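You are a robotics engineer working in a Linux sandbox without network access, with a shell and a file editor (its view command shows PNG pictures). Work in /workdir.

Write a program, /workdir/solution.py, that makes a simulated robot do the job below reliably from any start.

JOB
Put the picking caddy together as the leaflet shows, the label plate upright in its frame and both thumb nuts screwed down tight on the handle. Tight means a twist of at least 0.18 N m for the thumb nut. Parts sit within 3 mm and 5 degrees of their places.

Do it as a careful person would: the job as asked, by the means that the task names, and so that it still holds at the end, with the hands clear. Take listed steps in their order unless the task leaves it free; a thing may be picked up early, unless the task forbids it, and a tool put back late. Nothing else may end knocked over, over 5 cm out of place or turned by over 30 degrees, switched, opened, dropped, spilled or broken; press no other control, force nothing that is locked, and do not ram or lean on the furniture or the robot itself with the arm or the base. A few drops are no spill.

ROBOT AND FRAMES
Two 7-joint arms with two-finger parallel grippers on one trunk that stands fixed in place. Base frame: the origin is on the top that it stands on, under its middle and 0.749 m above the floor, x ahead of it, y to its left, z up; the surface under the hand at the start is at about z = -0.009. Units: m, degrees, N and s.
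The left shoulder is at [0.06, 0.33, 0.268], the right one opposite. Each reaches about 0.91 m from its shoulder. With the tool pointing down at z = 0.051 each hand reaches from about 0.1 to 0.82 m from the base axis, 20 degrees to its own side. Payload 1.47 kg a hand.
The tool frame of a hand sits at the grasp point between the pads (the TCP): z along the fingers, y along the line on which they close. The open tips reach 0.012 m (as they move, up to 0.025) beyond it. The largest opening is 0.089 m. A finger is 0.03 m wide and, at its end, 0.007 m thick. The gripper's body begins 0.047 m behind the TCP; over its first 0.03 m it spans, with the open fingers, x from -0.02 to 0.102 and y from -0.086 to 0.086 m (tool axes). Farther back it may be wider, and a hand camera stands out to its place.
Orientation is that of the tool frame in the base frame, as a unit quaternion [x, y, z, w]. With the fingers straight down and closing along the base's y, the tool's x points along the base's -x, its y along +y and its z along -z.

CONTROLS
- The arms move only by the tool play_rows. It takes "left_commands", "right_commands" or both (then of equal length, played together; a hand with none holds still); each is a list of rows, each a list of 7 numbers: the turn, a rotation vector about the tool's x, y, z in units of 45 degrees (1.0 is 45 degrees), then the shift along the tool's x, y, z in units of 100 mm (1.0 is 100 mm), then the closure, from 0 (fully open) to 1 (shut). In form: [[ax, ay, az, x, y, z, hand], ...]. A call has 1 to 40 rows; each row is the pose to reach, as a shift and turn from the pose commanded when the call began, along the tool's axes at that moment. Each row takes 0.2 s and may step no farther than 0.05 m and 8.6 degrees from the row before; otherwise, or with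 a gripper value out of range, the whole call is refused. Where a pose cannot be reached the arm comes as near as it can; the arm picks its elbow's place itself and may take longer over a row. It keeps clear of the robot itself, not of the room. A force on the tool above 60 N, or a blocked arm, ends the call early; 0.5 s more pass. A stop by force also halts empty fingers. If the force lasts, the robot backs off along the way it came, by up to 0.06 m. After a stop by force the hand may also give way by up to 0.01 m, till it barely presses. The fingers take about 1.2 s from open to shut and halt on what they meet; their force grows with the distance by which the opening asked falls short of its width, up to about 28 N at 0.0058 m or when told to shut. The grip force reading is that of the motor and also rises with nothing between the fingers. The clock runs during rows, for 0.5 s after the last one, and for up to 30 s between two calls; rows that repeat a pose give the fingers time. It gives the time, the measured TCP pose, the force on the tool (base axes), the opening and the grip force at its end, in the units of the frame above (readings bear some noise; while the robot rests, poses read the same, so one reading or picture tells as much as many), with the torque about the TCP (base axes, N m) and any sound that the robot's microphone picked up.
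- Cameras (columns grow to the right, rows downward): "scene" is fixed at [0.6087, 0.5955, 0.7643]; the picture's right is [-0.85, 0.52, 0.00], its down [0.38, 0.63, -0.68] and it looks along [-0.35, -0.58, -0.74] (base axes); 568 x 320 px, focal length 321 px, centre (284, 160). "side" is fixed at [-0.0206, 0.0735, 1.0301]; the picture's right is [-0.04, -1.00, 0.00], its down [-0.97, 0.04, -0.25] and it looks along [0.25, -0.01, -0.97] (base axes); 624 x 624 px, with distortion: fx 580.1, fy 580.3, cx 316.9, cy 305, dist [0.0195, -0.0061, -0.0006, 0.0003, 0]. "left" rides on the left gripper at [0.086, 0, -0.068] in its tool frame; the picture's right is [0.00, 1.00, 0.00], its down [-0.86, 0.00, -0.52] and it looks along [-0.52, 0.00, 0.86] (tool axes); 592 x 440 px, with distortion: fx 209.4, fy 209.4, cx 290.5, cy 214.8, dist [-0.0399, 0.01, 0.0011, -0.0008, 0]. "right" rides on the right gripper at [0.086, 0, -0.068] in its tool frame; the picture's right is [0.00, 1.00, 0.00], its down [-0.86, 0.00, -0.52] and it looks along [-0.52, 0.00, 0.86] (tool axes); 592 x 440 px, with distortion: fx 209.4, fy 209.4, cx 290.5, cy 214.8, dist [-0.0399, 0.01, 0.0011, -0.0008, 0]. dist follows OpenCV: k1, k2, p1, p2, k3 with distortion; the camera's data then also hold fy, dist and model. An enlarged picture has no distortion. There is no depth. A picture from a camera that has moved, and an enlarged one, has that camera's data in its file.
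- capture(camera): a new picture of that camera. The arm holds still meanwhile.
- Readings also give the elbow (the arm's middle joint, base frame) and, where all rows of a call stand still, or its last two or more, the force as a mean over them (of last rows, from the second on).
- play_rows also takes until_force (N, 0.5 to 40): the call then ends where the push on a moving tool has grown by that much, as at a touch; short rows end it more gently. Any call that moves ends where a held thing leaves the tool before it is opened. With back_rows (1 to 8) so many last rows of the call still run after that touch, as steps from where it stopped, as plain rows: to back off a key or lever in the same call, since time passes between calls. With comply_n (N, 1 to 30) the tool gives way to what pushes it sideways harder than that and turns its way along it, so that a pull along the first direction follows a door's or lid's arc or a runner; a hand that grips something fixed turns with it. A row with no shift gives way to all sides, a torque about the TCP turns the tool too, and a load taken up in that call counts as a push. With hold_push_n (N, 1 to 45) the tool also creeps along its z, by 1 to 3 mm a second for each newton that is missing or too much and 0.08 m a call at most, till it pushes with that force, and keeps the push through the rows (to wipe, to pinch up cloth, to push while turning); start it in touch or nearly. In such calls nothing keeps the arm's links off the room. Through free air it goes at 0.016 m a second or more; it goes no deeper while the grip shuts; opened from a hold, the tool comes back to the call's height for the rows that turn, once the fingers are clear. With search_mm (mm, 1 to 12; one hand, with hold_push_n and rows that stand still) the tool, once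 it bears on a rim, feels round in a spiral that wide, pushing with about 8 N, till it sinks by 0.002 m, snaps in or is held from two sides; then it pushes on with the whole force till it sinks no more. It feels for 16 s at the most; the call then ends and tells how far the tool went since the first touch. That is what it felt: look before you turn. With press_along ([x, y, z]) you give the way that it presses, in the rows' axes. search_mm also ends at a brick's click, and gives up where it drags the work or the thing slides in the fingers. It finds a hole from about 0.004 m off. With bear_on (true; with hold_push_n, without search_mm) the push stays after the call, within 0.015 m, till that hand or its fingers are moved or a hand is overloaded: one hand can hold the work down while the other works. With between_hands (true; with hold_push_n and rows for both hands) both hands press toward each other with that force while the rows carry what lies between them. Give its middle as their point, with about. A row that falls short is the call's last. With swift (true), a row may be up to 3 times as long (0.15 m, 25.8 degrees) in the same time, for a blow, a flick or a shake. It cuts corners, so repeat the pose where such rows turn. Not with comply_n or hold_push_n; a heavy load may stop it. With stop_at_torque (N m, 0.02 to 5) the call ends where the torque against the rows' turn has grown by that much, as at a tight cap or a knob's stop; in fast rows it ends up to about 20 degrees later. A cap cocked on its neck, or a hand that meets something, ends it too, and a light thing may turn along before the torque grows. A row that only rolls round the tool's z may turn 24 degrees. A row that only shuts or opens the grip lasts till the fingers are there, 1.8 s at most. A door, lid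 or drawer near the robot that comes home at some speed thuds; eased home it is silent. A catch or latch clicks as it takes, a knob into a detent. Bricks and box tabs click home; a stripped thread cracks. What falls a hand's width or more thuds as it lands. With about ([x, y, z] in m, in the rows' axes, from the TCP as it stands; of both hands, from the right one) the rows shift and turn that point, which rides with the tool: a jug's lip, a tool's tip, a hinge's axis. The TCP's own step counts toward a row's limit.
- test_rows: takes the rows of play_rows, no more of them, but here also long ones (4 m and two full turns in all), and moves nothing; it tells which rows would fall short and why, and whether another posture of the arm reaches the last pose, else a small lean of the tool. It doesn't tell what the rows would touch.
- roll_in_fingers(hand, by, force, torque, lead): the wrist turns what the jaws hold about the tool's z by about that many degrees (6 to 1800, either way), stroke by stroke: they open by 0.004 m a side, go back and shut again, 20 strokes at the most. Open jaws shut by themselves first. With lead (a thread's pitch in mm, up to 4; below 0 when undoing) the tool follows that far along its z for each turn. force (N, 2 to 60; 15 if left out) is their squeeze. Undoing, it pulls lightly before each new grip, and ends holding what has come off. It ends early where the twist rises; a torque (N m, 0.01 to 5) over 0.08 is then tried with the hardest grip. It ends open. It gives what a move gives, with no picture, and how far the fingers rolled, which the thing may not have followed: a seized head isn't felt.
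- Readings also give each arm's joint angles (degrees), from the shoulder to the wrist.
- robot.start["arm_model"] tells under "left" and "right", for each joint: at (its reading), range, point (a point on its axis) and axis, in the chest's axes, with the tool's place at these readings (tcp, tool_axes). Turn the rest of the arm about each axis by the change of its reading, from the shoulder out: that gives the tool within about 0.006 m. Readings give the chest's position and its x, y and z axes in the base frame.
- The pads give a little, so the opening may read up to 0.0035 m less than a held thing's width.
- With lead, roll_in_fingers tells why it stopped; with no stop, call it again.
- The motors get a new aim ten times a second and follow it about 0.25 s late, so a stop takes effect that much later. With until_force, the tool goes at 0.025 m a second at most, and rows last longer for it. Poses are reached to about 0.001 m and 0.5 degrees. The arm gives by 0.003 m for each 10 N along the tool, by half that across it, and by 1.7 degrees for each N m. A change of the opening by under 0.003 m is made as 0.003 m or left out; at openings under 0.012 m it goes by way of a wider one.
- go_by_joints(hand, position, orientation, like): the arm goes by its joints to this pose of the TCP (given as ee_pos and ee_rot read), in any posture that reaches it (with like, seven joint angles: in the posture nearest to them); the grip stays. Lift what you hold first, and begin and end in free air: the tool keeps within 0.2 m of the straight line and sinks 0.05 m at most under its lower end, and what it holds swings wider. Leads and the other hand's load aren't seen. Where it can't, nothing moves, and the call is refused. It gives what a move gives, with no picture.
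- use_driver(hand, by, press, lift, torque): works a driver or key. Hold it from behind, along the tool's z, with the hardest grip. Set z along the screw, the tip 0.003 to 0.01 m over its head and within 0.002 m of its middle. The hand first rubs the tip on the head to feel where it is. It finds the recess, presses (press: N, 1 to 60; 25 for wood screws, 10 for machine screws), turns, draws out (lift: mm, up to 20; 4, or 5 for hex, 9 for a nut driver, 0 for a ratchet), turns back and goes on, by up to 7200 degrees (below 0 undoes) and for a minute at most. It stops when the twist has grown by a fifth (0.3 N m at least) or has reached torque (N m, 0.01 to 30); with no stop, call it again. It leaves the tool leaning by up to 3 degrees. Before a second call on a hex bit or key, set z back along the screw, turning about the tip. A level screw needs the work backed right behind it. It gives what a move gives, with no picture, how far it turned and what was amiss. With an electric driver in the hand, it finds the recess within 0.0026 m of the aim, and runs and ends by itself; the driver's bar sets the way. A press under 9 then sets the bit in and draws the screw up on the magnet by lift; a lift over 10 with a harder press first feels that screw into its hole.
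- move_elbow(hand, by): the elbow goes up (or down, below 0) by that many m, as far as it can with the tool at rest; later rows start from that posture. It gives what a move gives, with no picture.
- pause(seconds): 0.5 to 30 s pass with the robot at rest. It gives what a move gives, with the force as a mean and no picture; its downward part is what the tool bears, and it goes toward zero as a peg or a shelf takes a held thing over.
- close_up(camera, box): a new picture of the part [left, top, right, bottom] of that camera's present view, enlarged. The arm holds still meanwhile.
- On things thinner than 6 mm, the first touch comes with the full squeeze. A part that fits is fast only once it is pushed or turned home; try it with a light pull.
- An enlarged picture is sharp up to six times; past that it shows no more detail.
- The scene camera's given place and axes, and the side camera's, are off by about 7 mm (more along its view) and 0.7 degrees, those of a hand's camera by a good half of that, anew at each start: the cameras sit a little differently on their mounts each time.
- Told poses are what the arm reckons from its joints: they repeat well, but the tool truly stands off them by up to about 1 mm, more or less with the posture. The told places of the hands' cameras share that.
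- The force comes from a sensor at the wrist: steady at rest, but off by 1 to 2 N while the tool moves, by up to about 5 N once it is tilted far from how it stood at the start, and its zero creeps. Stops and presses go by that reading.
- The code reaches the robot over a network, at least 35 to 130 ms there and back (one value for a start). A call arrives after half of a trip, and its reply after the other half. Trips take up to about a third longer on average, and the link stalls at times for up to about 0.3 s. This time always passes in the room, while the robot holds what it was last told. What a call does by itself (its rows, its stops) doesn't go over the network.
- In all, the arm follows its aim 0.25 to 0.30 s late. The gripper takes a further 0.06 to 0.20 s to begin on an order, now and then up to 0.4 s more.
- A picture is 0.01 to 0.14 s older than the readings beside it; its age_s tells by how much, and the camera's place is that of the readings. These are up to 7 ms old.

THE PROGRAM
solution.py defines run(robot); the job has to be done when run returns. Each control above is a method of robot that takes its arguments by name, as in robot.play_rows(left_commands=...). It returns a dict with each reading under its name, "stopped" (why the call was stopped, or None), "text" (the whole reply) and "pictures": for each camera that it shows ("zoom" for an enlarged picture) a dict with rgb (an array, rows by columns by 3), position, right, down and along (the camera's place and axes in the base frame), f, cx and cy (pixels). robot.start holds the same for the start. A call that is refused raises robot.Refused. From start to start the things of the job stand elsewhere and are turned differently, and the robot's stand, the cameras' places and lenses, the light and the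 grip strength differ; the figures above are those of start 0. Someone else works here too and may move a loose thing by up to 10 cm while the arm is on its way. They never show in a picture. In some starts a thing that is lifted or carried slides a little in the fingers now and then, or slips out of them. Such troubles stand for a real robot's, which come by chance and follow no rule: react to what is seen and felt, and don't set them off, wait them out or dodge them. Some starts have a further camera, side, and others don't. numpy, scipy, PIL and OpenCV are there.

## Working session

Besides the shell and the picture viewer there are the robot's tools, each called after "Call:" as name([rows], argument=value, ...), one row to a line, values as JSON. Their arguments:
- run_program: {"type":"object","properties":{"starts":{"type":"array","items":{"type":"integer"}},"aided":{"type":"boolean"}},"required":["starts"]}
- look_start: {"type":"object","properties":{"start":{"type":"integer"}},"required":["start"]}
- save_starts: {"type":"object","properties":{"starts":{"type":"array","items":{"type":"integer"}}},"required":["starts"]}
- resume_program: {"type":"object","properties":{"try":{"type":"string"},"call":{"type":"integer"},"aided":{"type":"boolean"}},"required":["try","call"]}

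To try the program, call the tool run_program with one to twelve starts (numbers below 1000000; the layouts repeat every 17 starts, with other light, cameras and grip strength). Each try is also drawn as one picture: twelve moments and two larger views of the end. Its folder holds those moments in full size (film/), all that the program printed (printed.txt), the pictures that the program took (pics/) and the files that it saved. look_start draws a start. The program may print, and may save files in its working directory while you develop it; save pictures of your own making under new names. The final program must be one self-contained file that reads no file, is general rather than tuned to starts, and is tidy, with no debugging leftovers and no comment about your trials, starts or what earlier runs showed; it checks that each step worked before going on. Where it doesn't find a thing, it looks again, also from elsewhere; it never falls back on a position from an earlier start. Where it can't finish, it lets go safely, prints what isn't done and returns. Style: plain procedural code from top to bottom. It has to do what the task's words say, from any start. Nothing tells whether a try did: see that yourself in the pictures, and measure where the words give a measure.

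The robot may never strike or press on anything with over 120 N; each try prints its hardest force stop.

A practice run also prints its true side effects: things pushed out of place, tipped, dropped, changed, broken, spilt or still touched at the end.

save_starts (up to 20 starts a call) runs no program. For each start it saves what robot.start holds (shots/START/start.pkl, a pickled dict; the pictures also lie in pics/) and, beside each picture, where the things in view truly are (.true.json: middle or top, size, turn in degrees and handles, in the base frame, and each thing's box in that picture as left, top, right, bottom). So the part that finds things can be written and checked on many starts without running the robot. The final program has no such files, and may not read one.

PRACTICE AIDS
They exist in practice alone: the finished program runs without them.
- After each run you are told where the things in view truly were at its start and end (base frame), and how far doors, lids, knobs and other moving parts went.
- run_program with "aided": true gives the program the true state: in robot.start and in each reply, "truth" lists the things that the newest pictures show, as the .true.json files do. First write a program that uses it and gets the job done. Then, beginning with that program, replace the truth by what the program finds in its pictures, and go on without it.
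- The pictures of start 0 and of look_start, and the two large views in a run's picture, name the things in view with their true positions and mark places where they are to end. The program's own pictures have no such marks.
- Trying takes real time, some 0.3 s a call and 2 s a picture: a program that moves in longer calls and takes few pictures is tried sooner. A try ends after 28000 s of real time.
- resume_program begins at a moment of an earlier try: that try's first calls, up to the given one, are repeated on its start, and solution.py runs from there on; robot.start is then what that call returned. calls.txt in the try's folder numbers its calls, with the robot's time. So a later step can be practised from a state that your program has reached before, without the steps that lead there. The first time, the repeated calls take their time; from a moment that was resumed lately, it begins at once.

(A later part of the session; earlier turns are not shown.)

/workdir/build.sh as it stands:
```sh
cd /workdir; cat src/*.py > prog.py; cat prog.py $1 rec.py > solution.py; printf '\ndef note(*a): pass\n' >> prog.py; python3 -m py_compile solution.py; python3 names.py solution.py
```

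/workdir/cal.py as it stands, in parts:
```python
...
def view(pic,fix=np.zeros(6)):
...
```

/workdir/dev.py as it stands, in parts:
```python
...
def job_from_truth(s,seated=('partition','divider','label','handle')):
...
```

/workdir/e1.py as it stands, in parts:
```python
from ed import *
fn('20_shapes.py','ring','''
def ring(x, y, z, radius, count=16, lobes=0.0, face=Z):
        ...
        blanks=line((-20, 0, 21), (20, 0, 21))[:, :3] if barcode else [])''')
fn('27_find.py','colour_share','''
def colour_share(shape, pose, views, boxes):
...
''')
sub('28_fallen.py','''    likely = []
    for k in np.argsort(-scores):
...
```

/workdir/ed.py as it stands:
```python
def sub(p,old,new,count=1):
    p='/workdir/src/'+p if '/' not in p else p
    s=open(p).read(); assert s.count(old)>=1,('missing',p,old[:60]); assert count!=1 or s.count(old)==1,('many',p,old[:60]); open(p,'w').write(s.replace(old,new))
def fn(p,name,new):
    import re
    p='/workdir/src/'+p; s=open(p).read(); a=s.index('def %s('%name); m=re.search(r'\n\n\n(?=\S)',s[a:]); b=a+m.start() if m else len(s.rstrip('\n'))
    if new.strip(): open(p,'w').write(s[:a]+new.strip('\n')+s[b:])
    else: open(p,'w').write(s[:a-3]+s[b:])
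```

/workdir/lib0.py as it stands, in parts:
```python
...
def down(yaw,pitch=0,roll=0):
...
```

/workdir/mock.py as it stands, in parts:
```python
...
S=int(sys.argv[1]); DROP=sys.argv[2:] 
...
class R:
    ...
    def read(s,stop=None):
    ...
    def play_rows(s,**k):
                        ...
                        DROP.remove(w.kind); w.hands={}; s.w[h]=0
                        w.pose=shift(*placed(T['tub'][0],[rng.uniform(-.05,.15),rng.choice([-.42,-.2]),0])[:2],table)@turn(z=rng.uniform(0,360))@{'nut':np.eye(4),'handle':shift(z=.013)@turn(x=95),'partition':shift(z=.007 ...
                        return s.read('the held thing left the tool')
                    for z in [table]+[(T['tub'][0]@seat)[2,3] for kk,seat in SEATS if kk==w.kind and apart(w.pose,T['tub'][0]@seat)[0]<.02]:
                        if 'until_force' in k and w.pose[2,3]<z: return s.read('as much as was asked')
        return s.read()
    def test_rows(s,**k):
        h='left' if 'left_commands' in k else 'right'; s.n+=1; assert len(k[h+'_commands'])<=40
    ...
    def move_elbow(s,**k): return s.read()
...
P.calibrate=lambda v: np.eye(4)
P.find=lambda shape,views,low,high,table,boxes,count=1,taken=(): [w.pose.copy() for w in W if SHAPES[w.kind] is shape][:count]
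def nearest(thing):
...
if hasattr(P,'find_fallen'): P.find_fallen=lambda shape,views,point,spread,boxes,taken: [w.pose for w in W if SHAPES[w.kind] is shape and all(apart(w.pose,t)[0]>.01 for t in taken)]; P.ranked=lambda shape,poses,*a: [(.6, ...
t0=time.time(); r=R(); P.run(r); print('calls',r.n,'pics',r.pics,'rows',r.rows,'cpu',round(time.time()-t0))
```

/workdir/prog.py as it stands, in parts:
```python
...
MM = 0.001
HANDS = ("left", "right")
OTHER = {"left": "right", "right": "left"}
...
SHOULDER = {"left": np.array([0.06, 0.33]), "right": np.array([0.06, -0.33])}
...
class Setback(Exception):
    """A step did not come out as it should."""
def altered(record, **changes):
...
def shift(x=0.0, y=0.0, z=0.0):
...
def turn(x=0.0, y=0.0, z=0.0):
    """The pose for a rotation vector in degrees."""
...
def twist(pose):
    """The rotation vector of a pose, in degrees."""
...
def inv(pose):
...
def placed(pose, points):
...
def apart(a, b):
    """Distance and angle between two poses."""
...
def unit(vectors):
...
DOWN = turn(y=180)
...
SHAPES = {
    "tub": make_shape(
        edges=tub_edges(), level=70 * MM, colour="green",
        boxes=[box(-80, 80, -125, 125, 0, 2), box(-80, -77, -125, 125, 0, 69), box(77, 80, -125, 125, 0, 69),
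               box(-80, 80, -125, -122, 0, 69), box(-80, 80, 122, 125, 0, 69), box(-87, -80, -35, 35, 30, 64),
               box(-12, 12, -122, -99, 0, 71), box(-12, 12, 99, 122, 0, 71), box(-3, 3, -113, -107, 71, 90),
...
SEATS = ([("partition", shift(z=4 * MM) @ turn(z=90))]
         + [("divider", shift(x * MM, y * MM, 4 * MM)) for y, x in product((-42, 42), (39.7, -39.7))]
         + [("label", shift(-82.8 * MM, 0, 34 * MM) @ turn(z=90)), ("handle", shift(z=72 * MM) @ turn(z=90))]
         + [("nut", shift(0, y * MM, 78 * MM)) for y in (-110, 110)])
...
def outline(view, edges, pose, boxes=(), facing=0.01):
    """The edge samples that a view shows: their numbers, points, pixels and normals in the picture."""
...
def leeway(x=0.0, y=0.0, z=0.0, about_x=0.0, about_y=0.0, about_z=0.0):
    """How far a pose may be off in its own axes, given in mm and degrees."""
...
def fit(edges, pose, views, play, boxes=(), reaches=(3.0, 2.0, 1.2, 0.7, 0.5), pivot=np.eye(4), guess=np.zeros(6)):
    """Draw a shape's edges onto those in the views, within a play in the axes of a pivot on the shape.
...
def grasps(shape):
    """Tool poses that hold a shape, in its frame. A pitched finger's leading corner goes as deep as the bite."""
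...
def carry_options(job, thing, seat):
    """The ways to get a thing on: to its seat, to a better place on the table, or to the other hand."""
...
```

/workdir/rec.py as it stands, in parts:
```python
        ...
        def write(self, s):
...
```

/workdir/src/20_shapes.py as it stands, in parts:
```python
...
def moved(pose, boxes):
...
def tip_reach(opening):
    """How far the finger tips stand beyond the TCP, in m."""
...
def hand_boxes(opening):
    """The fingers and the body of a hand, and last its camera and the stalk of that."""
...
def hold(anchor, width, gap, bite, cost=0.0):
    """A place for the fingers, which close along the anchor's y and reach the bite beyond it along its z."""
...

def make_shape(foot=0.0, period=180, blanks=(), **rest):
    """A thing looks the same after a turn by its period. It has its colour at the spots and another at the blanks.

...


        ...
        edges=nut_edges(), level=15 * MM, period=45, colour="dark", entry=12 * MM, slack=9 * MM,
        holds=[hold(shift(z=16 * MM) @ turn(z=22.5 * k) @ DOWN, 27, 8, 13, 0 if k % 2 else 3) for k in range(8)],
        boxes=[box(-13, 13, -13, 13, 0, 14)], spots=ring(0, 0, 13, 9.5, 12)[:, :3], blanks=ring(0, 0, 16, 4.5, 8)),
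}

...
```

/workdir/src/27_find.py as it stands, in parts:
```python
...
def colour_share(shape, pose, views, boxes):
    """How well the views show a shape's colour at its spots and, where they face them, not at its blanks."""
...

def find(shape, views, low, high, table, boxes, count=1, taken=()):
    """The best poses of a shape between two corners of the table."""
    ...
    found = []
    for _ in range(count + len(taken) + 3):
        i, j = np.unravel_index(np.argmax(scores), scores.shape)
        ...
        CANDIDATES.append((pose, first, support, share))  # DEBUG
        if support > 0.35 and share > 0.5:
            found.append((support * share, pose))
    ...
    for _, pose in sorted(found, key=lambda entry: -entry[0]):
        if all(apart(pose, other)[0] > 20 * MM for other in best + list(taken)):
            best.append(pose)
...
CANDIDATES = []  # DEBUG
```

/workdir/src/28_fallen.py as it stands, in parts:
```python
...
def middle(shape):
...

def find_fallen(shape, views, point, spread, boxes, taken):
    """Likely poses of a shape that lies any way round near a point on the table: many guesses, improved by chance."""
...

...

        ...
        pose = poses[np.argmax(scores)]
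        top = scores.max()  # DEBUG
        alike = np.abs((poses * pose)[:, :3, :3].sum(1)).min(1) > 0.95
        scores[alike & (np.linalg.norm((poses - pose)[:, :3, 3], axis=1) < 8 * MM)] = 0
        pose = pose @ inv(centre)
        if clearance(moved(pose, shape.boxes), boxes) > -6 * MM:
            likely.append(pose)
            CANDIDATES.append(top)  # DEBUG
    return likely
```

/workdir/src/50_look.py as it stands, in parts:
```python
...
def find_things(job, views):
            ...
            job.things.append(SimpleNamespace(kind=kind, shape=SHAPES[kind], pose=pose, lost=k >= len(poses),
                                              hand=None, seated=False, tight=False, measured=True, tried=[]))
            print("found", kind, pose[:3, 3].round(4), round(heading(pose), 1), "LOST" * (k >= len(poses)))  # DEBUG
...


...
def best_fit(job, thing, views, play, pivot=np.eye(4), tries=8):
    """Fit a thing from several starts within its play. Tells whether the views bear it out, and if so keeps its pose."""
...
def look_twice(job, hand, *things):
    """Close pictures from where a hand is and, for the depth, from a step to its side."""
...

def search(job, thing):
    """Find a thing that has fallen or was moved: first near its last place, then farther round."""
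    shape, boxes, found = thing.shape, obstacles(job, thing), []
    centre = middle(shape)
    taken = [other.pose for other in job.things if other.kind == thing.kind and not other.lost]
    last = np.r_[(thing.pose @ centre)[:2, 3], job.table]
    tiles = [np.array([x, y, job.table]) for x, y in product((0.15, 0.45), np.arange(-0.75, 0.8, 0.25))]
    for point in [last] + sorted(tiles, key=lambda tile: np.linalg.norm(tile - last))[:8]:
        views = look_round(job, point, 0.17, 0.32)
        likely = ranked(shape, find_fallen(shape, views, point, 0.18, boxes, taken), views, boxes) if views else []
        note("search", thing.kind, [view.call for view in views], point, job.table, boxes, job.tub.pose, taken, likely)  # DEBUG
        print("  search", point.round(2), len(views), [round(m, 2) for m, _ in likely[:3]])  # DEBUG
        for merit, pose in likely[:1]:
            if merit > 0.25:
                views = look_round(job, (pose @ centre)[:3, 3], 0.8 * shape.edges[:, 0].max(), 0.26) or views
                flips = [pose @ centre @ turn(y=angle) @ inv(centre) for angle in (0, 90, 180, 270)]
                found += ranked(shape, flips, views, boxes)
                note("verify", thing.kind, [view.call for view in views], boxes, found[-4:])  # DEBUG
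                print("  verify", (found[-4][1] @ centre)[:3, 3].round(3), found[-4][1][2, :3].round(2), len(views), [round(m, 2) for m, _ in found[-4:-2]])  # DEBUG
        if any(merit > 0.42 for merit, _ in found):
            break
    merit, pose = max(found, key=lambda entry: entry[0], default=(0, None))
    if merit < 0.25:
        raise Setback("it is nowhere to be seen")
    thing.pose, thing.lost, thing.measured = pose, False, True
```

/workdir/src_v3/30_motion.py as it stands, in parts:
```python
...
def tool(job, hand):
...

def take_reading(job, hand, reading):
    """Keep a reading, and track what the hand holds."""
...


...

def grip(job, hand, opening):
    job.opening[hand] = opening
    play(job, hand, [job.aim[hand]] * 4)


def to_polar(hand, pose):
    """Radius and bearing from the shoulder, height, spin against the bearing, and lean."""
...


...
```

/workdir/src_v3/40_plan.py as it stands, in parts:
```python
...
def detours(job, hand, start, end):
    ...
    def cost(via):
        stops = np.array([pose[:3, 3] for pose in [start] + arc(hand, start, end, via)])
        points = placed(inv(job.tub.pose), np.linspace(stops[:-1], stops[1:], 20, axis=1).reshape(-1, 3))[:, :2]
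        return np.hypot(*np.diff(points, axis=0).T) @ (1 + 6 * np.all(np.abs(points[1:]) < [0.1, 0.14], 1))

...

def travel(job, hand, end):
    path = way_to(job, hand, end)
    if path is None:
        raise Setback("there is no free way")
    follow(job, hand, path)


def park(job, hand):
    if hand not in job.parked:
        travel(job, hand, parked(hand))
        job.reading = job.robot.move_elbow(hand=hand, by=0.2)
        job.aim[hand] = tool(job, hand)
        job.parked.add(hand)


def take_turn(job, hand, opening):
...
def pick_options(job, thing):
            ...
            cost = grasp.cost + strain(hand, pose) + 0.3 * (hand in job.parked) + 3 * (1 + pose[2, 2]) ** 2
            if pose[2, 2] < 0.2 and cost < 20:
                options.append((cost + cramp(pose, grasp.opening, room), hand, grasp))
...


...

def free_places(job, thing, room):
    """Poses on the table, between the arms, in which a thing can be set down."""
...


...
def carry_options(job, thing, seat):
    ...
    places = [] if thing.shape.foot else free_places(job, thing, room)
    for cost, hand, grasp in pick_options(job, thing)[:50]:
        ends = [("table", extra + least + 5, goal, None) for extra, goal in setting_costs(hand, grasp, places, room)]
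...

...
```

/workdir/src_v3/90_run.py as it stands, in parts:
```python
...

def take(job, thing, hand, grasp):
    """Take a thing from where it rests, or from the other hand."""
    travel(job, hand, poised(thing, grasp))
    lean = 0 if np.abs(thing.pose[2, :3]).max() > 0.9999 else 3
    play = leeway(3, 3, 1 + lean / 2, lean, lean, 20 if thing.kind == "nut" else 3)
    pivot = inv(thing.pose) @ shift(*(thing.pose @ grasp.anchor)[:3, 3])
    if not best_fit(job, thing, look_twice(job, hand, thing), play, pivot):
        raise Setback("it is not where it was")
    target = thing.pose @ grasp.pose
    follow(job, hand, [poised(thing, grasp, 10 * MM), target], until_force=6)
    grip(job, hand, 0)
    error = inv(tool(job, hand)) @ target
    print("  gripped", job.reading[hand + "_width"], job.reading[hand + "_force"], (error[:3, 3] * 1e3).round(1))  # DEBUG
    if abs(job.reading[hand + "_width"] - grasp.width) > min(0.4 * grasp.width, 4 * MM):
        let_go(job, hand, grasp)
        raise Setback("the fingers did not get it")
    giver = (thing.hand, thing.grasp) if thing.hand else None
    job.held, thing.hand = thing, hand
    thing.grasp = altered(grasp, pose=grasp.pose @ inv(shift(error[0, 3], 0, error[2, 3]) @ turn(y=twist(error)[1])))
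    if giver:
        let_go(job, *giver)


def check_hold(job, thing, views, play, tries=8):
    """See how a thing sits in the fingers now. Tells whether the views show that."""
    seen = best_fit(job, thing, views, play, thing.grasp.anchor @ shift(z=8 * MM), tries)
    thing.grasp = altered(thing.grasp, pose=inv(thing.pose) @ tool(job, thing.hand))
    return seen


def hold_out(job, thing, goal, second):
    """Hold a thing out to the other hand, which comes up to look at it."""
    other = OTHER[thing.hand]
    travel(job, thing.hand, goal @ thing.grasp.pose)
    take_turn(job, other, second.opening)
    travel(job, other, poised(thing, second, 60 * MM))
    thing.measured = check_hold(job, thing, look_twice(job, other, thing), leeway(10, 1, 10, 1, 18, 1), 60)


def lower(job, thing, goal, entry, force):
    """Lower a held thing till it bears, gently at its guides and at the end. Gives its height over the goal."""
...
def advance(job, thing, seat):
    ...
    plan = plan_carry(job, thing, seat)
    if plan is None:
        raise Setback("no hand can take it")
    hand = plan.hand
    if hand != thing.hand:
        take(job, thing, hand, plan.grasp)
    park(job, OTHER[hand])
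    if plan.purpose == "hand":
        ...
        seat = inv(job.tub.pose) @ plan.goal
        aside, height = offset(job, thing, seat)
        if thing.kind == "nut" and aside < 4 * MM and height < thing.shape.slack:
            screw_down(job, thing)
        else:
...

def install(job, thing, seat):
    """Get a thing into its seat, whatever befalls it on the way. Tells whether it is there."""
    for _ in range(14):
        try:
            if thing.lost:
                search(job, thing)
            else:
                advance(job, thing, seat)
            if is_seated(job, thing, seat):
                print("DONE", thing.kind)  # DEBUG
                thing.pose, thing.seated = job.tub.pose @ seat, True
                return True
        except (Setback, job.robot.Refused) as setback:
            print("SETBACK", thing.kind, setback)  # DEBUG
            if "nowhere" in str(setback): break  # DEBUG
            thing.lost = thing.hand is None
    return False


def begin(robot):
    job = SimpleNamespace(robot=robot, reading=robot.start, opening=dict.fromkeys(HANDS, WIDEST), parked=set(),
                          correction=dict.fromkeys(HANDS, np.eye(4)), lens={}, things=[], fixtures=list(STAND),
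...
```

```bash
cd /workdir && cat > e2.py <<'E'
from ed import *
sub('27_find.py','if support > 0.35 and share > 0.5:','if support > 0.3 and share > 0.5:')
sub('27_find.py','def find(shape, views, low, high, table, boxes, count=1, taken=()):','def find(shape, views, low, high, table, boxes, count):')
sub('27_find.py','range(count + len(taken) + 3)','range(count + 3)')
sub('27_find.py','best + list(taken))','best)')
# ---- finder
sub('28_fallen.py','def find_fallen(','''def is_vacant(shape, pose, boxes, taken):
    """Whether a pose is neither inside something known nor that of another thing of this shape."""
    centre = middle(shape)
    return (all(apart(pose @ centre, other @ centre)[0] > 15 * MM for other in taken)
            and clearance(moved(pose, shape.boxes), boxes) > -6 * MM)


def find_fallen(''')
sub('28_fallen.py','''        pose = pose @ inv(centre)
        if clearance(moved(pose, shape.boxes), boxes) > -6 * MM:
            likely.append(pose)
            CANDIDATES.append(top)  # DEBUG
    return likely''','''        if is_vacant(shape, pose @ inv(centre), boxes, taken):
            likely.append(pose @ inv(centre))
    return likely


def ranked(shape, poses, views, boxes, taken):
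    """Fit some poses freely. Gives their merits and the fitted poses, best first."""
    results = []
    for start in poses:
        pose, support = fit(shape.edges, start, views, leeway(5, 5, 5, 8, 8, 8), boxes, (4, 3, 2, 1.2, 1), middle(shape))
        shown = np.mean([len(outline(view, shape.edges, pose, boxes)[0]) for view in views]) / len(shape.edges)
        if is_vacant(shape, pose, boxes, taken):
            results.append((support * colour_share(shape, pose, views, boxes) * min(shown / 0.4, 1), pose))
    return sorted(results, key=lambda result: -result[0])


def chamfer_support(shape, pose, views, boxes):
    """How well the views show the cut corners that mark a plate's lower edge."""
    slanted = shape.edges[np.abs(np.abs(shape.edges[:, 5]) - 0.707) < 0.01]
    poses = [fit(shape.edges, pose, [view], leeway(1, 1, 1), boxes, (1, 0.7, 0.4))[0] for view in views]
    return np.mean([fit(slanted, own, [view], leeway(), boxes, (0.4,))[1] for own, view in zip(poses, views)])''')
sub('28_fallen.py','        top = scores.max()  # DEBUG\n','')
fn('50_look.py','ranked','')
fn('50_look.py','search','''
def search(job, thing):
    """Find a thing that has fallen or was moved: first near its last place, then farther round."""
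    shape, boxes, found = thing.shape, obstacles(job, thing), []
    centre = middle(shape)
    taken = [other.pose for other in job.things if other.kind == thing.kind and not other.lost]
    last = np.r_[(thing.pose @ centre)[:2, 3], job.table]
    tiles = [np.array([x, y, job.table]) for x, y in product((0.1, 0.36, 0.62), np.arange(-0.75, 0.8, 0.25))]
    for point in [last] + sorted(tiles, key=lambda tile: np.linalg.norm(tile - last))[:12]:
        views = look_round(job, point, 0.17, 0.32)
        likely = ranked(shape, find_fallen(shape, views, point, 0.18, boxes, taken), views, boxes, taken) if views else []
        note("search", thing.kind, [view.call for view in views], point, job.table, boxes, job.tub.pose, taken, likely)  # DEBUG
        print("  search", point.round(2), len(views), [round(m, 2) for m, _ in likely[:3]])  # DEBUG
        for pose in [pose for merit, pose in likely[:1] if merit > 0.33]:
            views = look_round(job, (pose @ centre)[:3, 3], 0.8 * shape.edges[:, 0].max(), 0.26) or views
            flips = [pose @ centre @ turn(y=angle) @ inv(centre) for angle in (0, 90, 180, 270)]
            flips = ranked(shape, flips, views, boxes, taken)
            found += sorted(flips, key=lambda flip: -flip[0] * (1 + chamfer_support(shape, flip[1], views, boxes)))[:1]
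            note("verify", thing.kind, [view.call for view in views], boxes, flips)  # DEBUG
            print("  verify", (pose @ centre)[:3, 3].round(3), len(views), [round(m, 2) for m, _ in flips[:2]])  # DEBUG
        if any(merit > 0.45 for merit, _ in found):
            break
    merit, pose = max(found, key=lambda entry: entry[0], default=(0, None))
    if merit > 0.3:
        thing.pose, thing.lost, thing.measured = pose, False, True
        print("  located", "(%.2f,%.2f,%.2f)t%.0f/%.2f" % (*(pose @ centre)[:3, 3], np.degrees(np.arccos(pose[2, 2])), merit))  # DEBUG
''')
# ---- motion
fn('30_motion.py','take_reading','''
def take_reading(job, reading):
    """Keep a reading, and track the thing that is held."""
    job.reading, thing = reading, job.held
    if thing:
        thing.pose = tool(job, thing.hand) @ inv(thing.grasp.pose)
        if reading[thing.hand + "_width"] < max(0.3 * thing.grasp.width, thing.grasp.width - 8 * MM):
            job.held, thing.hand, thing.lost = None, None, True
            raise Setback("it slipped out of the fingers")
''')
sub('30_motion.py','take_reading(job, hand, reading)','take_reading(job, reading)')
sub('30_motion.py','def to_polar(','''def raise_elbow(job, hand):
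    """Bring the elbow back up where it has swung to the side, so that the arm stays over the things."""
    wrist = placed(job.aim[hand], [0, 0, -0.25])[:2] - SHOULDER[hand]
    elbow = job.reading[hand + "_elbow"][:2] - SHOULDER[hand]
    if abs(unit(wrist) @ [elbow[1], -elbow[0]]) > 0.08:
        reading = job.reading = job.robot.move_elbow(hand=hand, by=0.3)
        job.aim[hand] = tool(job, hand)
        take_reading(job, reading)


def to_polar(''')
# ---- plan
sub('40_plan.py','''        points = placed(inv(job.tub.pose), np.linspace(stops[:-1], stops[1:], 20, axis=1).reshape(-1, 3))[:, :2]
        return np.hypot(*np.diff(points, axis=0).T) @ (1 + 6 * np.all(np.abs(points[1:]) < [0.1, 0.14], 1))''',
'''        points = np.linspace(stops[:-1], stops[1:], 20, axis=1).reshape(-1, 3)
        over_tub = np.all(np.abs(placed(inv(job.tub.pose), points)[:, :2]) < [0.1, 0.14], 1)
        return np.hypot(*np.diff(points[:, :2], axis=0).T) @ (1 + 5 * over_tub + 3 * (points[:, 0] < 0.2))[1:]''')
fn('40_plan.py','way_to','''
def load_of(job, hand):
    """The boxes of what a hand holds, in its own frame."""
    return moved(inv(job.held.grasp.pose), job.held.shape.boxes) if job.held and job.held.hand == hand else []


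def way_to(job, hand, end):
    """A free path for a hand that its arm can follow, or None."""
    load = load_of(job, hand)
    vias = detours(job, hand, job.aim[hand], end) if load and job.held.kind not in ("partition", "handle") else []
    paths = routes(job, hand, job.aim[hand], end, hand_boxes(job.reading[hand + "_width"]), load,
                   surroundings(job, hand, load and job.held), vias)
    return next((path for path in paths if in_reach(job, hand, path)), None)


def back_off(job, hand):
    """Move a hand a little way to where it has the most room."""
    load = load_of(job, hand)
    boxes, room = hand_boxes(job.reading[hand + "_width"]) + load, surroundings(job, hand, load and job.held)
    poses = [shift(*step) @ job.aim[hand] for step in product((0, -0.03, 0.03), (0, -0.03, 0.03), (0.03, 0.005))]
    for pose in sorted(poses, key=lambda pose: -clearance(moved(pose, boxes), room)):
        if in_reach(job, hand, [pose]):
            play(job, hand, subdivide(job.aim[hand], [pose], 0.01), until_force=8)
            return
''')
fn('40_plan.py','travel','''
def travel(job, hand, end):
    """Go to a pose by a free way, and feel the way down among the things."""
    path = way_to(job, hand, end)
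    if path is None:
        back_off(job, hand)
        path = way_to(job, hand, end)
    if path is None:
        raise Setback("there is no free way")
    if end[2, 3] < job.table + 0.125 and len(path) > 1:
        follow(job, hand, path[:-1])
        follow(job, hand, [end], until_force=10)
    else:
        follow(job, hand, path)
''')
sub('40_plan.py','''        job.reading = job.robot.move_elbow(hand=hand, by=0.2)
        job.aim[hand] = tool(job, hand)
''','''        raise_elbow(job, hand)
''')
sub('40_plan.py','''        grip(job, hand, opening)


def strain''','''        grip(job, hand, opening)
    raise_elbow(job, hand)


def strain''')
sub('40_plan.py','''            if pose[2, 2] < 0.2 and cost < 20:''','''            cost += 5 * sum(grasp.anchor is anchor for anchor in thing.missed)
            if pose[2, 2] < 0.2 and cost < 20:''')
sub('50_look.py','tried=[]))','tried=[], missed=[]))')
fn('40_plan.py','free_places','''
def standing(job, room):
    """The obstacles other than the table."""
    return [(centre, half) for centre, half in room if centre[2, 3] > job.table - 0.02]


def free_places(job, thing, room):
    """Poses on the table, between the arms, in which to set a thing down. An upturned nut goes on its side first."""
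    poses = [shift(x, y, job.table) @ turn(z=yaw) for x in np.arange(0.26, 0.5, 0.04)
             for y in np.arange(-0.48, 0.5, 0.04) for yaw in range(0, thing.shape.period, 90)]
    poses = [pose for pose in poses if clearance(moved(pose, thing.shape.boxes), standing(job, room)) > 40 * MM]
    poses = sorted(poses, key=lambda pose: apart(pose, thing.pose)[0] + 1.5 * abs(pose[1, 3]))[:2]
    if thing.kind == "nut" and thing.pose[2, 2] < -0.3:
        on_side = shift(z=13.4 * MM) @ turn(y=90) @ turn(z=22.5) @ inv(middle(thing.shape))
        poses = [pose @ turn(z=yaw) @ on_side for pose in poses[:1] for yaw in range(0, 360, 45)]
    return [goal for pose in poses for goal in turned(thing, pose)]
''')
sub('40_plan.py','''    for cost, hand, grasp in pick_options(job, thing)[:50]:''','''    for cost, hand, grasp in pick_options(job, thing)[:500 if thing.kind == "nut" else 50]:''')
s=open('src/40_plan.py').read()+'''

# ---------------------------------------------------------------- choosing a way to drag

def hemmed_in(thing, pose, around):
    """How hard it is to get at a thing that lies in a pose."""
    above = shift(*(pose @ middle(thing.shape))[:3, 3]) @ DOWN
    return (min(strain(hand, above @ turn(z=yaw)) for hand, yaw in product(HANDS, (0, 90, 180, 270)))
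            + (30 * MM - clearance(moved(pose, thing.shape.boxes), around, 30 * MM)) / (8 * MM))


def drag_steps(job, thing):
    """The costs of the shifts along the table that nothing bars and that lay a thing most open."""
    around, boxes, steps = standing(job, obstacles(job, thing)), thing.shape.boxes, []
    least = min(clearance(moved(thing.pose, boxes), around), 0) - 1.5 * MM
    for angle in range(0, 360, 20):
        ends = [shift(*distance * turn(z=angle)[:2, 0]) for distance in (0.02, 0.04, 0.07, 0.1)]
        costs = [(hemmed_in(thing, end @ thing.pose, around) + 10 * np.hypot(*end[:2, 3]), end) for end in ends
                 if gap_along([thing.pose, end @ thing.pose], boxes, around, 1 * MM) > least]
        steps += sorted(costs, key=lambda step: step[0])[:2]
    return sorted(steps, key=lambda step: step[0])[:8]


def touches(thing):
    """The costs and poses of shut fingers whose tips rest on a thing's upper face."""
    centre, half = moved(thing.pose, thing.shape.boxes)[0]
    axis = np.argmax(np.abs(centre[2, :3]))
    for (u, v), lean, bearing, spin in product([(0, 0), (0.7, 0), (-0.7, 0), (0, 0.7), (0, -0.7)], (0, 20, 35, 50),
                                               range(0, 360, 30), (0, 90, 180, 270)):
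        if lean or not spin:
            spot = placed(centre, half * np.insert([float(u), v], axis, np.sign(centre[2, axis])))
            attitude = turn(z=bearing) @ turn(y=lean) @ turn(z=spin) @ DOWN
            x, y, _ = np.clip(-8 * np.sign(centre[2, axis]) * centre[:3, axis] @ attitude[:3, :3], -1, 1)
            yield lean / 15 + abs(u + v), shift(*spot) @ attitude @ shift(-x * 14 * MM, -y * 6 * MM, -tip_reach(0))


def plan_drag(job, thing):
    """A hand, and the poses between which it can drag a thing into the open, or None."""
    room, steps, body, options = obstacles(job, thing), drag_steps(job, thing), hand_boxes(0), []
    for hand, (cost, pose) in product(HANDS, touches(thing)):
        cost += strain(hand, pose) + 5 * sum(np.allclose(pose, other, atol=0.02) for other in thing.tried)
        if cost < 15:
            options.append((cost + cramp(raised(pose, 2 * MM), 0, room), hand, pose))
    for cost, hand, pose in sorted(options, key=lambda option: option[0])[:200]:
        ends = [step @ pose for _, step in steps if cost < 20 and gap_along([pose, step @ pose], body, room, 1 * MM) > 0]
        if ends:
            take_turn(job, hand, 0)
            way = way_to(job, hand, raised(pose, 20 * MM))
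            for end in ends[:3] if way else ():
                if in_reach(job, hand, way + [raised(pose, -4 * MM), raised(end, -4 * MM)]):
                    thing.tried.append(pose)
                    print(" nudge", thing.kind, hand, round(cost, 1), to_polar(hand, pose).round(2), (end - pose)[:2, 3].round(3))  # DEBUG
                    return hand, pose, end
    return None
'''
open('src/40_plan.py','w').write(s)
# ---- shapes
sub('20_shapes.py','''        holds=[hold(shift(z=16 * MM) @ turn(z=22.5 * k) @ DOWN, 27, 8, 13, 0 if k % 2 else 3) for k in range(8)],''',
'''        holds=[hold(shift(z=16 * MM) @ turn(z=22.5 * k) @ DOWN, 27, 8, 13, 0 if k % 2 else 3) for k in range(8)]
        + [hold(turn(z=22.5 + 45 * k), 27, 8, 13) for k in range(4)]
        + [hold(turn(z=22.5 + 45 * k) @ shift(13.4 * MM, 0, 9 * MM) @ turn(y=-90), 27, 8, 22) for k in range(8)],''')
# ---- run
fn('90_run.py','take','''
def take(job, thing, hand, grasp):
    """Take a thing from where it rests, or from the other hand."""
    travel(job, hand, poised(thing, grasp))
    lean = 0 if np.abs(thing.pose[2, :3]).max() > 0.9999 else 3
    freedom = leeway(3, 3, 1 + lean / 2, lean, lean, 20 if thing.kind == "nut" else 3)
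    pivot = inv(thing.pose) @ shift(*(thing.pose @ grasp.anchor)[:3, 3])
    if not best_fit(job, thing, look_twice(job, hand, thing), freedom, pivot):
        raise Setback("it is not where it was")
    target = thing.pose @ grasp.pose
    stop = play(job, hand, subdivide(job.aim[hand], [poised(thing, grasp, 10 * MM), target, target], 0.035), until_force=6)
    if not stop:
        grip(job, hand, 0)
    error = inv(tool(job, hand)) @ target
    print("  gripped", job.reading[hand + "_width"], job.reading[hand + "_force"], (error[:3, 3] * 1e3).round(1))  # DEBUG
    if abs(job.reading[hand + "_width"] - grasp.width) > min(0.4 * grasp.width, 4 * MM):
        thing.missed.append(grasp.anchor)
        let_go(job, hand, grasp)
        raise Setback("the fingers did not get it")
    giver = (thing.hand, thing.grasp) if thing.hand else None
    job.held, thing.hand = thing, hand
    thing.grasp = altered(grasp, pose=grasp.pose @ inv(shift(error[0, 3], 0, error[2, 3]) @ turn(y=twist(error)[1])))
    if giver:
        let_go(job, *giver)


def lift(job, thing):
    """Lift a thing off gently, and let go if it is caught on something."""
    hand, start = thing.hand, job.aim[thing.hand]
    if play(job, hand, [raised(start, 10 * MM)], until_force=15):
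        thing.missed.append(thing.grasp.anchor)
        play(job, hand, subdivide(job.aim[hand], [start], 0.01), until_force=30)
        let_go(job, hand, thing.grasp)
        raise Setback("it is caught on something")
    raise_elbow(job, hand)


def drag(job, thing):
    """Draw a thing that no hand can take into the open, under the tips of shut fingers."""
    plan = plan_drag(job, thing)
    if plan is None:
        raise Setback("no hand can get at it")
    hand, start, end = plan
    travel(job, hand, raised(start, 20 * MM))
    play(job, hand, subdivide(job.aim[hand], [raised(start, -8 * MM)], 1.5 * MM), until_force=3)
    print("  touch", ((tool(job, hand) - start)[:3, 3] * 1e3).round(1), job.reading[hand + "_force"])  # DEBUG
    step = end @ inv(start)
    play(job, hand, subdivide(job.aim[hand], [step @ job.aim[hand]], 4 * MM),
         hold_push_n=6, press_along=(-job.aim[hand][2, :3]).tolist())
    print("  dragged", ((tool(job, hand) - end)[:3, 3] * 1e3).round(1), job.reading[hand + "_force"])  # DEBUG
    thing.pose, thing.lost = step @ thing.pose, True
    follow(job, hand, [raised(job.aim[hand], 25 * MM)], 0.01)
''')
sub('90_run.py','''    if plan is None:
        raise Setback("no hand can take it")
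    hand = plan.hand
    if hand != thing.hand:
        take(job, thing, hand, plan.grasp)
    park(job, OTHER[hand])''','''    if plan is None and thing.hand:
        raise Setback("there is no way on with it")
    if plan is None:
        drag(job, thing)
        return
    hand, resting = plan.hand, not thing.hand
    aside, height = offset(job, thing, seat)
    on_stud = thing.kind == "nut" and aside < 4 * MM and height < thing.shape.slack
    if hand != thing.hand:
        take(job, thing, hand, plan.grasp)
    if resting and not on_stud:
        lift(job, thing)
    park(job, OTHER[hand])''')
sub('90_run.py','''        aside, height = offset(job, thing, seat)
        if thing.kind == "nut" and aside < 4 * MM and height < thing.shape.slack:
            screw_down''','''        if on_stud:
            screw_down''')
fn('90_run.py','install','''
def install(job, thing, seat):
    """Get a thing into its seat, whatever befalls it on the way. Tells whether it is there."""
    for _ in range(14):
        try:
            if thing.lost:
                search(job, thing)
            if thing.lost:
                return False
            if not is_seated(job, thing, seat):
                advance(job, thing, seat)
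            if not thing.lost and is_seated(job, thing, seat):
                print("DONE", thing.kind)  # DEBUG
                thing.pose, thing.seated = job.tub.pose @ seat, True
                return True
        except (Setback, job.robot.Refused) as setback:
            print("SETBACK", thing.kind, setback)  # DEBUG
            if "no hand can" in str(setback): break  # DEBUG
            thing.lost = thing.hand is None
    return False
''')
sub('/workdir/dev.py','tried=[])','tried=[],missed=[])')
E
python3 e2.py && sh build.sh && export OMP_NUM_THREADS=1 && python3 mock.py 5 nut label | tail -12 | cut -c1-200
```

```text
  located (0.33,-0.36,-0.00)t90/0.60
 nudge label right 2.0 [  0.25  -7.5    0.03 157.5   10.    17.32] [-0.035 -0.061]
  touch [ 0. -0. -8.] [0.0, 0.0, 0.0]
  dragged [ 0. -0. -8.] [0.0, 0.0, 0.0]
  search [ 0.29 -0.42 -0.  ] 4 [0.6]
  verify [ 0.327 -0.358 -0.002] 4 [0.6, 0.6]
  located (0.33,-0.36,-0.00)t90/0.60
 nudge label right 2.0 [  0.28  -9.33   0.02 159.33 -17.32  10.  ] [-0.035 -0.061]
  touch [ 0.  0. -8.] [0.0, 0.0, 0.0]
  dragged [ 0.  0. -8.] [0.0, 0.0, 0.0]
FAILED label
calls 547 pics 177 rows 3941 cpu 63
```

```bash
cd /workdir && python3 - <<'E'
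from ed import *
sub('/workdir/mock.py',"""        return s.read()
    def test_rows""","""        if 'hold_push_n' in k and 'search_mm' not in k:
            w=min(W,key=lambda w:apart(w.pose@middle(SHAPES[w.kind]),p0@shift(z=.024))[0]); w.pose=shift(*(p-p0)[:3,3])@w.pose
        return s.read()
    def test_rows""")
sub('/workdir/mock.py',"{'nut':np.eye(4),","{'nut':shift(z=.016)@turn(x=180),")
sub('/workdir/mock.py',"if 'until_force' in k and w.pose[2,3]<z:","if 'until_force' in k and p[2,3]<p0[2,3] and placed(w.pose,SHAPES[w.kind].edges[:,:3])[:,2].min()<z:")
sub('/workdir/mock.py',"count=1,taken=()","count")
E
export OMP_NUM_THREADS=1; python3 mock.py 5 nut label | grep -E "plan|nudge|SETB|FAIL|calls|Err" | tail -14 | cut -c1-200
```

```text
 plan label right hand15.1 [  0.25 -20.94   0.02  44.06   0.    -0.  ] [ 0.44 46.55  0.22 43.45 44.86 -0.  ] 1 0.061 [ 0.  0. 25.]
SETBACK label it is not where it was
 plan label right hand15.3 [  0.25 -20.94   0.02  44.06   0.    -0.  ] [  0.32  20.8    0.22 121.29  57.07   2.13] 1 0.061 [ 0.  0. 25.]
SETBACK label it is not where it was
 plan label right hand17.5 [  0.25 -20.94   0.02 224.06   0.    -0.  ] [  0.32  21.25   0.22 248.75  45.14   0.  ] 1 0.061 [ 0.  0. 25.]
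SETBACK label it is not where it was
 plan label right hand18.4 [  0.25 -20.94   0.02 224.06   0.    -0.  ] [  0.6   59.86   0.22 210.14  45.14   0.  ] 1 0.061 [ 0.  0. 25.]
SETBACK label it is not where it was
 plan label right hand18.4 [  0.25 -20.94   0.02  44.06   0.    -0.  ] [ 0.32 21.26  0.22 68.74 44.86 -0.  ] 1 0.061 [ 0.  0. 25.]
SETBACK label it is not where it was
 plan label right hand18.7 [  0.25 -20.94   0.02 224.06   0.    -0.  ] [  0.44  46.55   0.22 223.45  45.14   0.  ] 1 0.061 [ 0.  0. 25.]
SETBACK label it is not where it was
FAILED label
calls 566 pics 201 rows 3746 cpu 29
```

```bash
cd /workdir && sed -i 's/^t0=time.time(); r=R()/P.chamfer_support=lambda *a: 0\nt0=time.time(); r=R()/' mock.py; export OMP_NUM_THREADS=1; python3 mock.py 5 nut label | grep -E "plan|nudge|SETB|FAIL|calls|Err" | tail -12 | cut -c1-200
```

```text
 nudge nut right 0.0 [  0.28  44.3    0.04 165.7   -0.     0.  ] [-0.015  0.013]
 nudge nut left 0.0 [  0.49 -67.84   0.04 187.84   0.     0.  ] [ 0.01  -0.017]
 nudge nut right 0.0 [  0.27  44.41   0.04 195.59  -0.     0.  ] [-0.01   0.017]
 nudge nut left 0.0 [  0.49 -67.84   0.04 157.84   0.    -0.  ] [ 0.01  -0.017]
 nudge nut left 0.0 [  0.51 -67.54   0.04 217.54   0.     0.  ] [-0.01   0.017]
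 nudge nut right 0.0 [  0.28  48.41   0.04 221.59  -0.     0.  ] [ 0.01  -0.017]
 nudge nut right 0.0 [  0.27  44.41   0.04 135.59   0.     0.  ] [-0.01   0.017]
 nudge nut right 0.0 [  0.28  48.41   0.04 251.59  -0.    -0.  ] [ 0.01  -0.017]
 nudge nut right 0.2 [  0.27  44.41   0.04 285.59  -0.    -0.  ] [-0.01   0.017]
 nudge nut left 0.3 [  0.49 -67.84   0.04  67.84   0.    -0.  ] [ 0.01  -0.017]
FAILED nut
calls 719 pics 215 rows 4601 cpu 238
```

```bash
cd /workdir && python3 - <<'E'
from ed import *
sub('20_shapes.py','''        + [hold(turn(z=22.5 + 45 * k), 27, 8, 13) for k in range(4)]
        + [hold(turn(z=22.5 + 45 * k) @ shift(13.4 * MM, 0, 9 * MM) @ turn(y=-90), 27, 8, 22) for k in range(8)],''',
'''        + [hold(turn(z=22.5 + 45 * k) @ shift(1.5 * MM, 0, z * MM) @ turn(y=slant) @ shift(z=-10 * MM), 27, 8, 10, 6)
           for k, (z, slant) in product(range(8), [(4, 45), (12, 135)])],''')
sub('40_plan.py','[:500 if thing.kind == "nut" else 50]','[:50]')
E
export OMP_NUM_THREADS=1; python3 mock.py 5 nut label | grep -E "plan|nudge|SETB|FAIL|calls|Err" | tail -9 | cut -c1-200
cat > t24.py <<'E'
from t18 import *
import prog as P
# offline: which options exist for the cases where no hand could take the thing
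want={('017_start0',435),('017_start2',224),('017_start10',757),('017_start16',237),('017_start18',191),('017_start18',1188),('017_start15',438),('017_start9',920),('017_start16',655),('017_start8',637)}
for c in pickle.load(open('f0.pkl','rb'))+pickle.load(open('f1.pkl','rb')):
    if (c.d[5:],c.call) not in want: continue
    r=min(c.R,key=lambda r:(r.err>8,-r.sup)); t=SimpleNamespace(kind=c.kind,shape=SHAPES[c.kind],pose=r.pose,lost=False,hand=None,measured=True,tried=[],missed=[])
    job=SimpleNamespace(parked=set(),fixtures=c.boxes,things=[t],table=c.table,tub=SimpleNamespace(pose=c.tub),held=None)
    seat=[s for k,s in SEATS if k==c.kind][-1]; t0=time.time(); O=carry_options(job,t,seat); t1=time.time(); S=drag_steps(job,t); n=[]
    P.take_turn=lambda *a:0; P.way_to=lambda j,h,p:n.append((h,p))
    plan_drag(job,t)
    print(c.d[14:],c.call,c.kind,len(pick_options(job,t)),len(O),'%.0f+%.0fs'%(t1-t0,time.time()-t1),'now %.1f'%hemmed_in(t,t.pose,standing(job,c.boxes)),[(round(float(a),1),s[:2,3].round(2).tolist()) for a,s in S[::7]],len(n),sum(h=='left' for h,_ in n))
E
python3 t24.py
```

```text
 nudge nut left 0.0 [  0.49 -67.84   0.04 157.84   0.    -0.  ] [ 0.01  -0.017]
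 nudge nut left 0.0 [  0.51 -67.54   0.04 217.54   0.     0.  ] [-0.01   0.017]
 nudge nut right 0.0 [  0.28  48.41   0.04 221.59  -0.     0.  ] [ 0.01  -0.017]
 nudge nut right 0.0 [  0.27  44.41   0.04 135.59   0.     0.  ] [-0.01   0.017]
 nudge nut right 0.0 [  0.28  48.41   0.04 251.59  -0.    -0.  ] [ 0.01  -0.017]
 nudge nut right 0.2 [  0.27  44.41   0.04 285.59  -0.    -0.  ] [-0.01   0.017]
 nudge nut left 0.3 [  0.49 -67.84   0.04  67.84   0.    -0.  ] [ 0.01  -0.017]
FAILED nut
calls 719 pics 215 rows 4601 cpu 130
10 757 label 24 96 1+3s now 4.0 [(1.8, [-0.01, -0.07]), (3.0, [0.01, -0.02])] 179 144
2 224 divider 4 16 0+2s now 15.0 [(3.2, [0.08, -0.06]), (6.1, [0.01, -0.07])] 135 125
8 637 divider 8 32 0+2s now 4.1 [(3.2, [-0.02, -0.03]), (4.6, [-0.01, 0.04])] 197 133
0 435 label 12 48 0+3s now 5.2 [(1.3, [-0.02, 0.1]), (5.4, [-0.04, 0.01])] 200 197
15 438 divider 0 0 0+1s now 6.4 [(4.5, [0.01, -0.07])] 10 5
16 237 divider 134 202 1+2s now 0.0 [(0.2, [0.02, -0.01]), (0.2, [-0.01, -0.02])] 200 200
16 655 label 0 0 0+3s now 11.1 [(3.8, [0.02, -0.1]), (7.0, [-0.05, -0.09])] 186 186
18 191 divider 2 8 0+3s now 11.9 [(5.6, [0.05, -0.09]), (8.0, [0.05, -0.04])] 171 79
18 1188 label 0 0 0+2s now 4.7 [(3.1, [-0.05, 0.09]), (5.0, [0.0, -0.02])] 200 169
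9 920 nut 19 136 1+3s now 13.3 [(2.8, [0.1, 0.0]), (4.8, [0.01, 0.07])] 165 51
```

```bash
cd /workdir && export OMP_NUM_THREADS=1; python3 mock.py 5 nut | grep -E "plan|nudge|SETB|FAIL|calls|Err|located" | grep -A7 -m1 "plan nut" | cut -c1-200; python3 - <<'E'
import pickle,re,collections
N=[n for n in pickle.load(open('/workdir/runs/017_start16/notes.pkl','rb')) if n[1]=='reach' and 237<n[0]<300]
print(len(N)); 
for n in N[:3]: print(n)
E
awk -F'[][]' '($2>=237 && $2<=260)' runs/017_start16/log.txt | cut -c1-200
```

```text
 plan nut right table10.1 [  0.11  67.84   0.03 153.66 -19.88  22.47] [  0.32  40.47   0.03 117.03  11.48  27.72] 4 0.027 [ 0.  0. 16.]
SETBACK nut it slipped out of the fingers
  located (0.25,-0.12,0.00)t180/0.60
 nudge nut left 0.0 [  0.49 -66.51   0.04 186.51   0.     0.  ] [-0.015  0.013]
  located (0.24,-0.11,0.00)t180/0.60
 nudge nut right 0.0 [  0.29  51.42   0.04 188.58  -0.     0.  ] [ 0.01  -0.017]
  located (0.25,-0.12,0.00)t180/0.60
 nudge nut right 0.0 [  0.28  47.62   0.04 162.38  -0.     0.  ] [-0.01   0.017]
0
[237]   search [ 0.36  0.27 -0.01] 4 [0.74, 0.73, 0.5]
[249]   verify [0.553 0.072 0.016] [-0.   -0.84 -0.55] 4 [0.44, 0.03]
[249] SETBACK divider no hand can take it
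```

```bash
cd /workdir && export OMP_NUM_THREADS=1; python3 - <<'E'
from dev import *
job=job_from_truth(5); t=[t for t in job.things if t.kind=='nut'][0]; t.pose=shift(.25,-.12,job.table+.016)@turn(x=180)
room=obstacles(job,t); P=pick_options(job,t); print(len(P)); G=free_places(job,t,room); print(len(G))
for c,h,g in P[:2]:
    print(c,h,[(round(clearance(moved(q@g.pose,hand_boxes(g.opening)),room),4),round(strain(h,q@g.pose),1)) for q in G if (q@g.pose)[2,2]<-.6])
for g in grasps(t.shape):
    if (t.pose@g.pose)[2,2]<0: print(g.cost,clearance(moved(t.pose@g.pose,hand_boxes(g.opening)),room),placed(t.pose@g.pose,[(15e-3,0,.0247),(-.015,0,.0247)])[:,2]-job.table); break
E
```

```text
6
64
7.153890565142005 right [(np.float64(-0.0031), np.float64(3.9)), (np.float64(-0.018), np.float64(15.3)), (np.float64(-0.0031), np.float64(1.7)), (np.float64(-0.0031), np.float64(0.0)), (np.float64(-0.0031), np.float64(0.0)), (np.float64(-0.0222), np.float64(0.0)), (np.float64(-0.0216), np.float64(0.0)), (np.float64(-0.0242), np.float64(0.7))]
8.020340542068453 right [(np.float64(-0.0031), np.float64(3.9)), (np.float64(-0.018), np.float64(15.3)), (np.float64(-0.0031), np.float64(1.7)), (np.float64(-0.0031), np.float64(0.0)), (np.float64(-0.0031), np.float64(0.0)), (np.float64(-0.0222), np.float64(0.0)), (np.float64(-0.0216), np.float64(0.0)), (np.float64(-0.0242), np.float64(0.7))]
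6.0 -0.008776547819747571 [0.0227 0.0015]
```

```bash
cd /workdir && python3 - <<'E'
from ed import *
sub('20_shapes.py','''        holds=[hold(shift(z=16 * MM) @ turn(z=22.5 * k) @ DOWN, 27, 8, 13, 0 if k % 2 else 3) for k in range(8)]
        + [hold(turn(z=22.5 + 45 * k) @ shift(1.5 * MM, 0, z * MM) @ turn(y=slant) @ shift(z=-10 * MM), 27, 8, 10, 6)
           for k, (z, slant) in product(range(8), [(4, 45), (12, 135)])],
        boxes=''','''        holds=nut_holds(), boxes=''')
sub('20_shapes.py','def make_shape(','''def nut_holds():
    """From the top, best between the lobes; and aslant, so that the nut can be set down a quarter turn on."""
    slants = [(0.3, 5.4, 38), (2.9, 2.8, 52), (2.9, 13.2, 128), (0.3, 10.6, 142)]
    return ([hold(shift(z=16 * MM) @ turn(z=22.5 * k) @ DOWN, 27, 8, 13, 0 if k % 2 else 3) for k in range(8)]
            + [hold(turn(z=22.5 + 45 * k) @ shift(x * MM, 0, z * MM) @ turn(y=slant) @ shift(z=-10 * MM), 27, 8, 10, 6)
               for k, (x, z, slant) in product(range(8), slants)])


def make_shape(''')
E
export OMP_NUM_THREADS=1; python3 mock.py 5 nut | grep -E "plan|nudge|SETB|FAIL|calls|Err|located" | grep -A12 -m1 "plan nut" | cut -c1-200; sed -i 's/^SEED = 0.*/SEED = 0; EARLY = 0.7; CHANCE = dict(partition=0.5, divider=0.6, label=1, handle=0.5, nut=0.8)/' x2.py; sh build.sh x2.py
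```

```text
 plan nut right table10.1 [  0.11  67.84   0.03 153.66 -19.88  22.47] [  0.32  40.47   0.03 117.03  11.48  27.72] 4 0.027 [ 0.  0. 16.]
SETBACK nut it slipped out of the fingers
  located (0.25,-0.12,0.00)t180/0.60
 plan nut right table13.8 [  0.28  44.34   0.02 248.59  47.89  20.26] [  0.3   43.62   0.03 136.38   0.    38.  ] 1 0.027 [ 2.  5. -3.]
 plan nut right table16.1 [  0.28  49.5    0.03 310.5   -0.   -38.  ] [  0.28  43.31   0.02 249.19  48.04  19.9 ] 1 0.027 [ 2.  5. 19.]
 plan nut right seat0.8 [  0.29  46.4    0.02 156.1    0.    -0.  ] [  0.39  52.18   0.1  198.32   0.    -0.  ] 1 0.027 [ 0.  0. 16.]
 plan nut right seat2.2 [  0.39  52.18   0.1  198.32  -0.    -0.  ] [  0.39  52.18   0.1  153.32   0.    -0.  ] 1 0.027 [ 0.  0. 16.]
 plan nut right seat0.8 [  0.26  71.08   0.02 187.42  -0.     0.  ] [  0.57  66.79   0.1  183.71  -0.     0.  ] 1 0.027 [ 0.  0. 16.]
 plan nut right seat2.2 [  0.57  66.79   0.1  183.71  -0.     0.  ] [  0.57  66.79   0.1  138.71  -0.     0.  ] 1 0.027 [ 0.  0. 16.]
calls 384 pics 134 rows 1961 cpu 22
```

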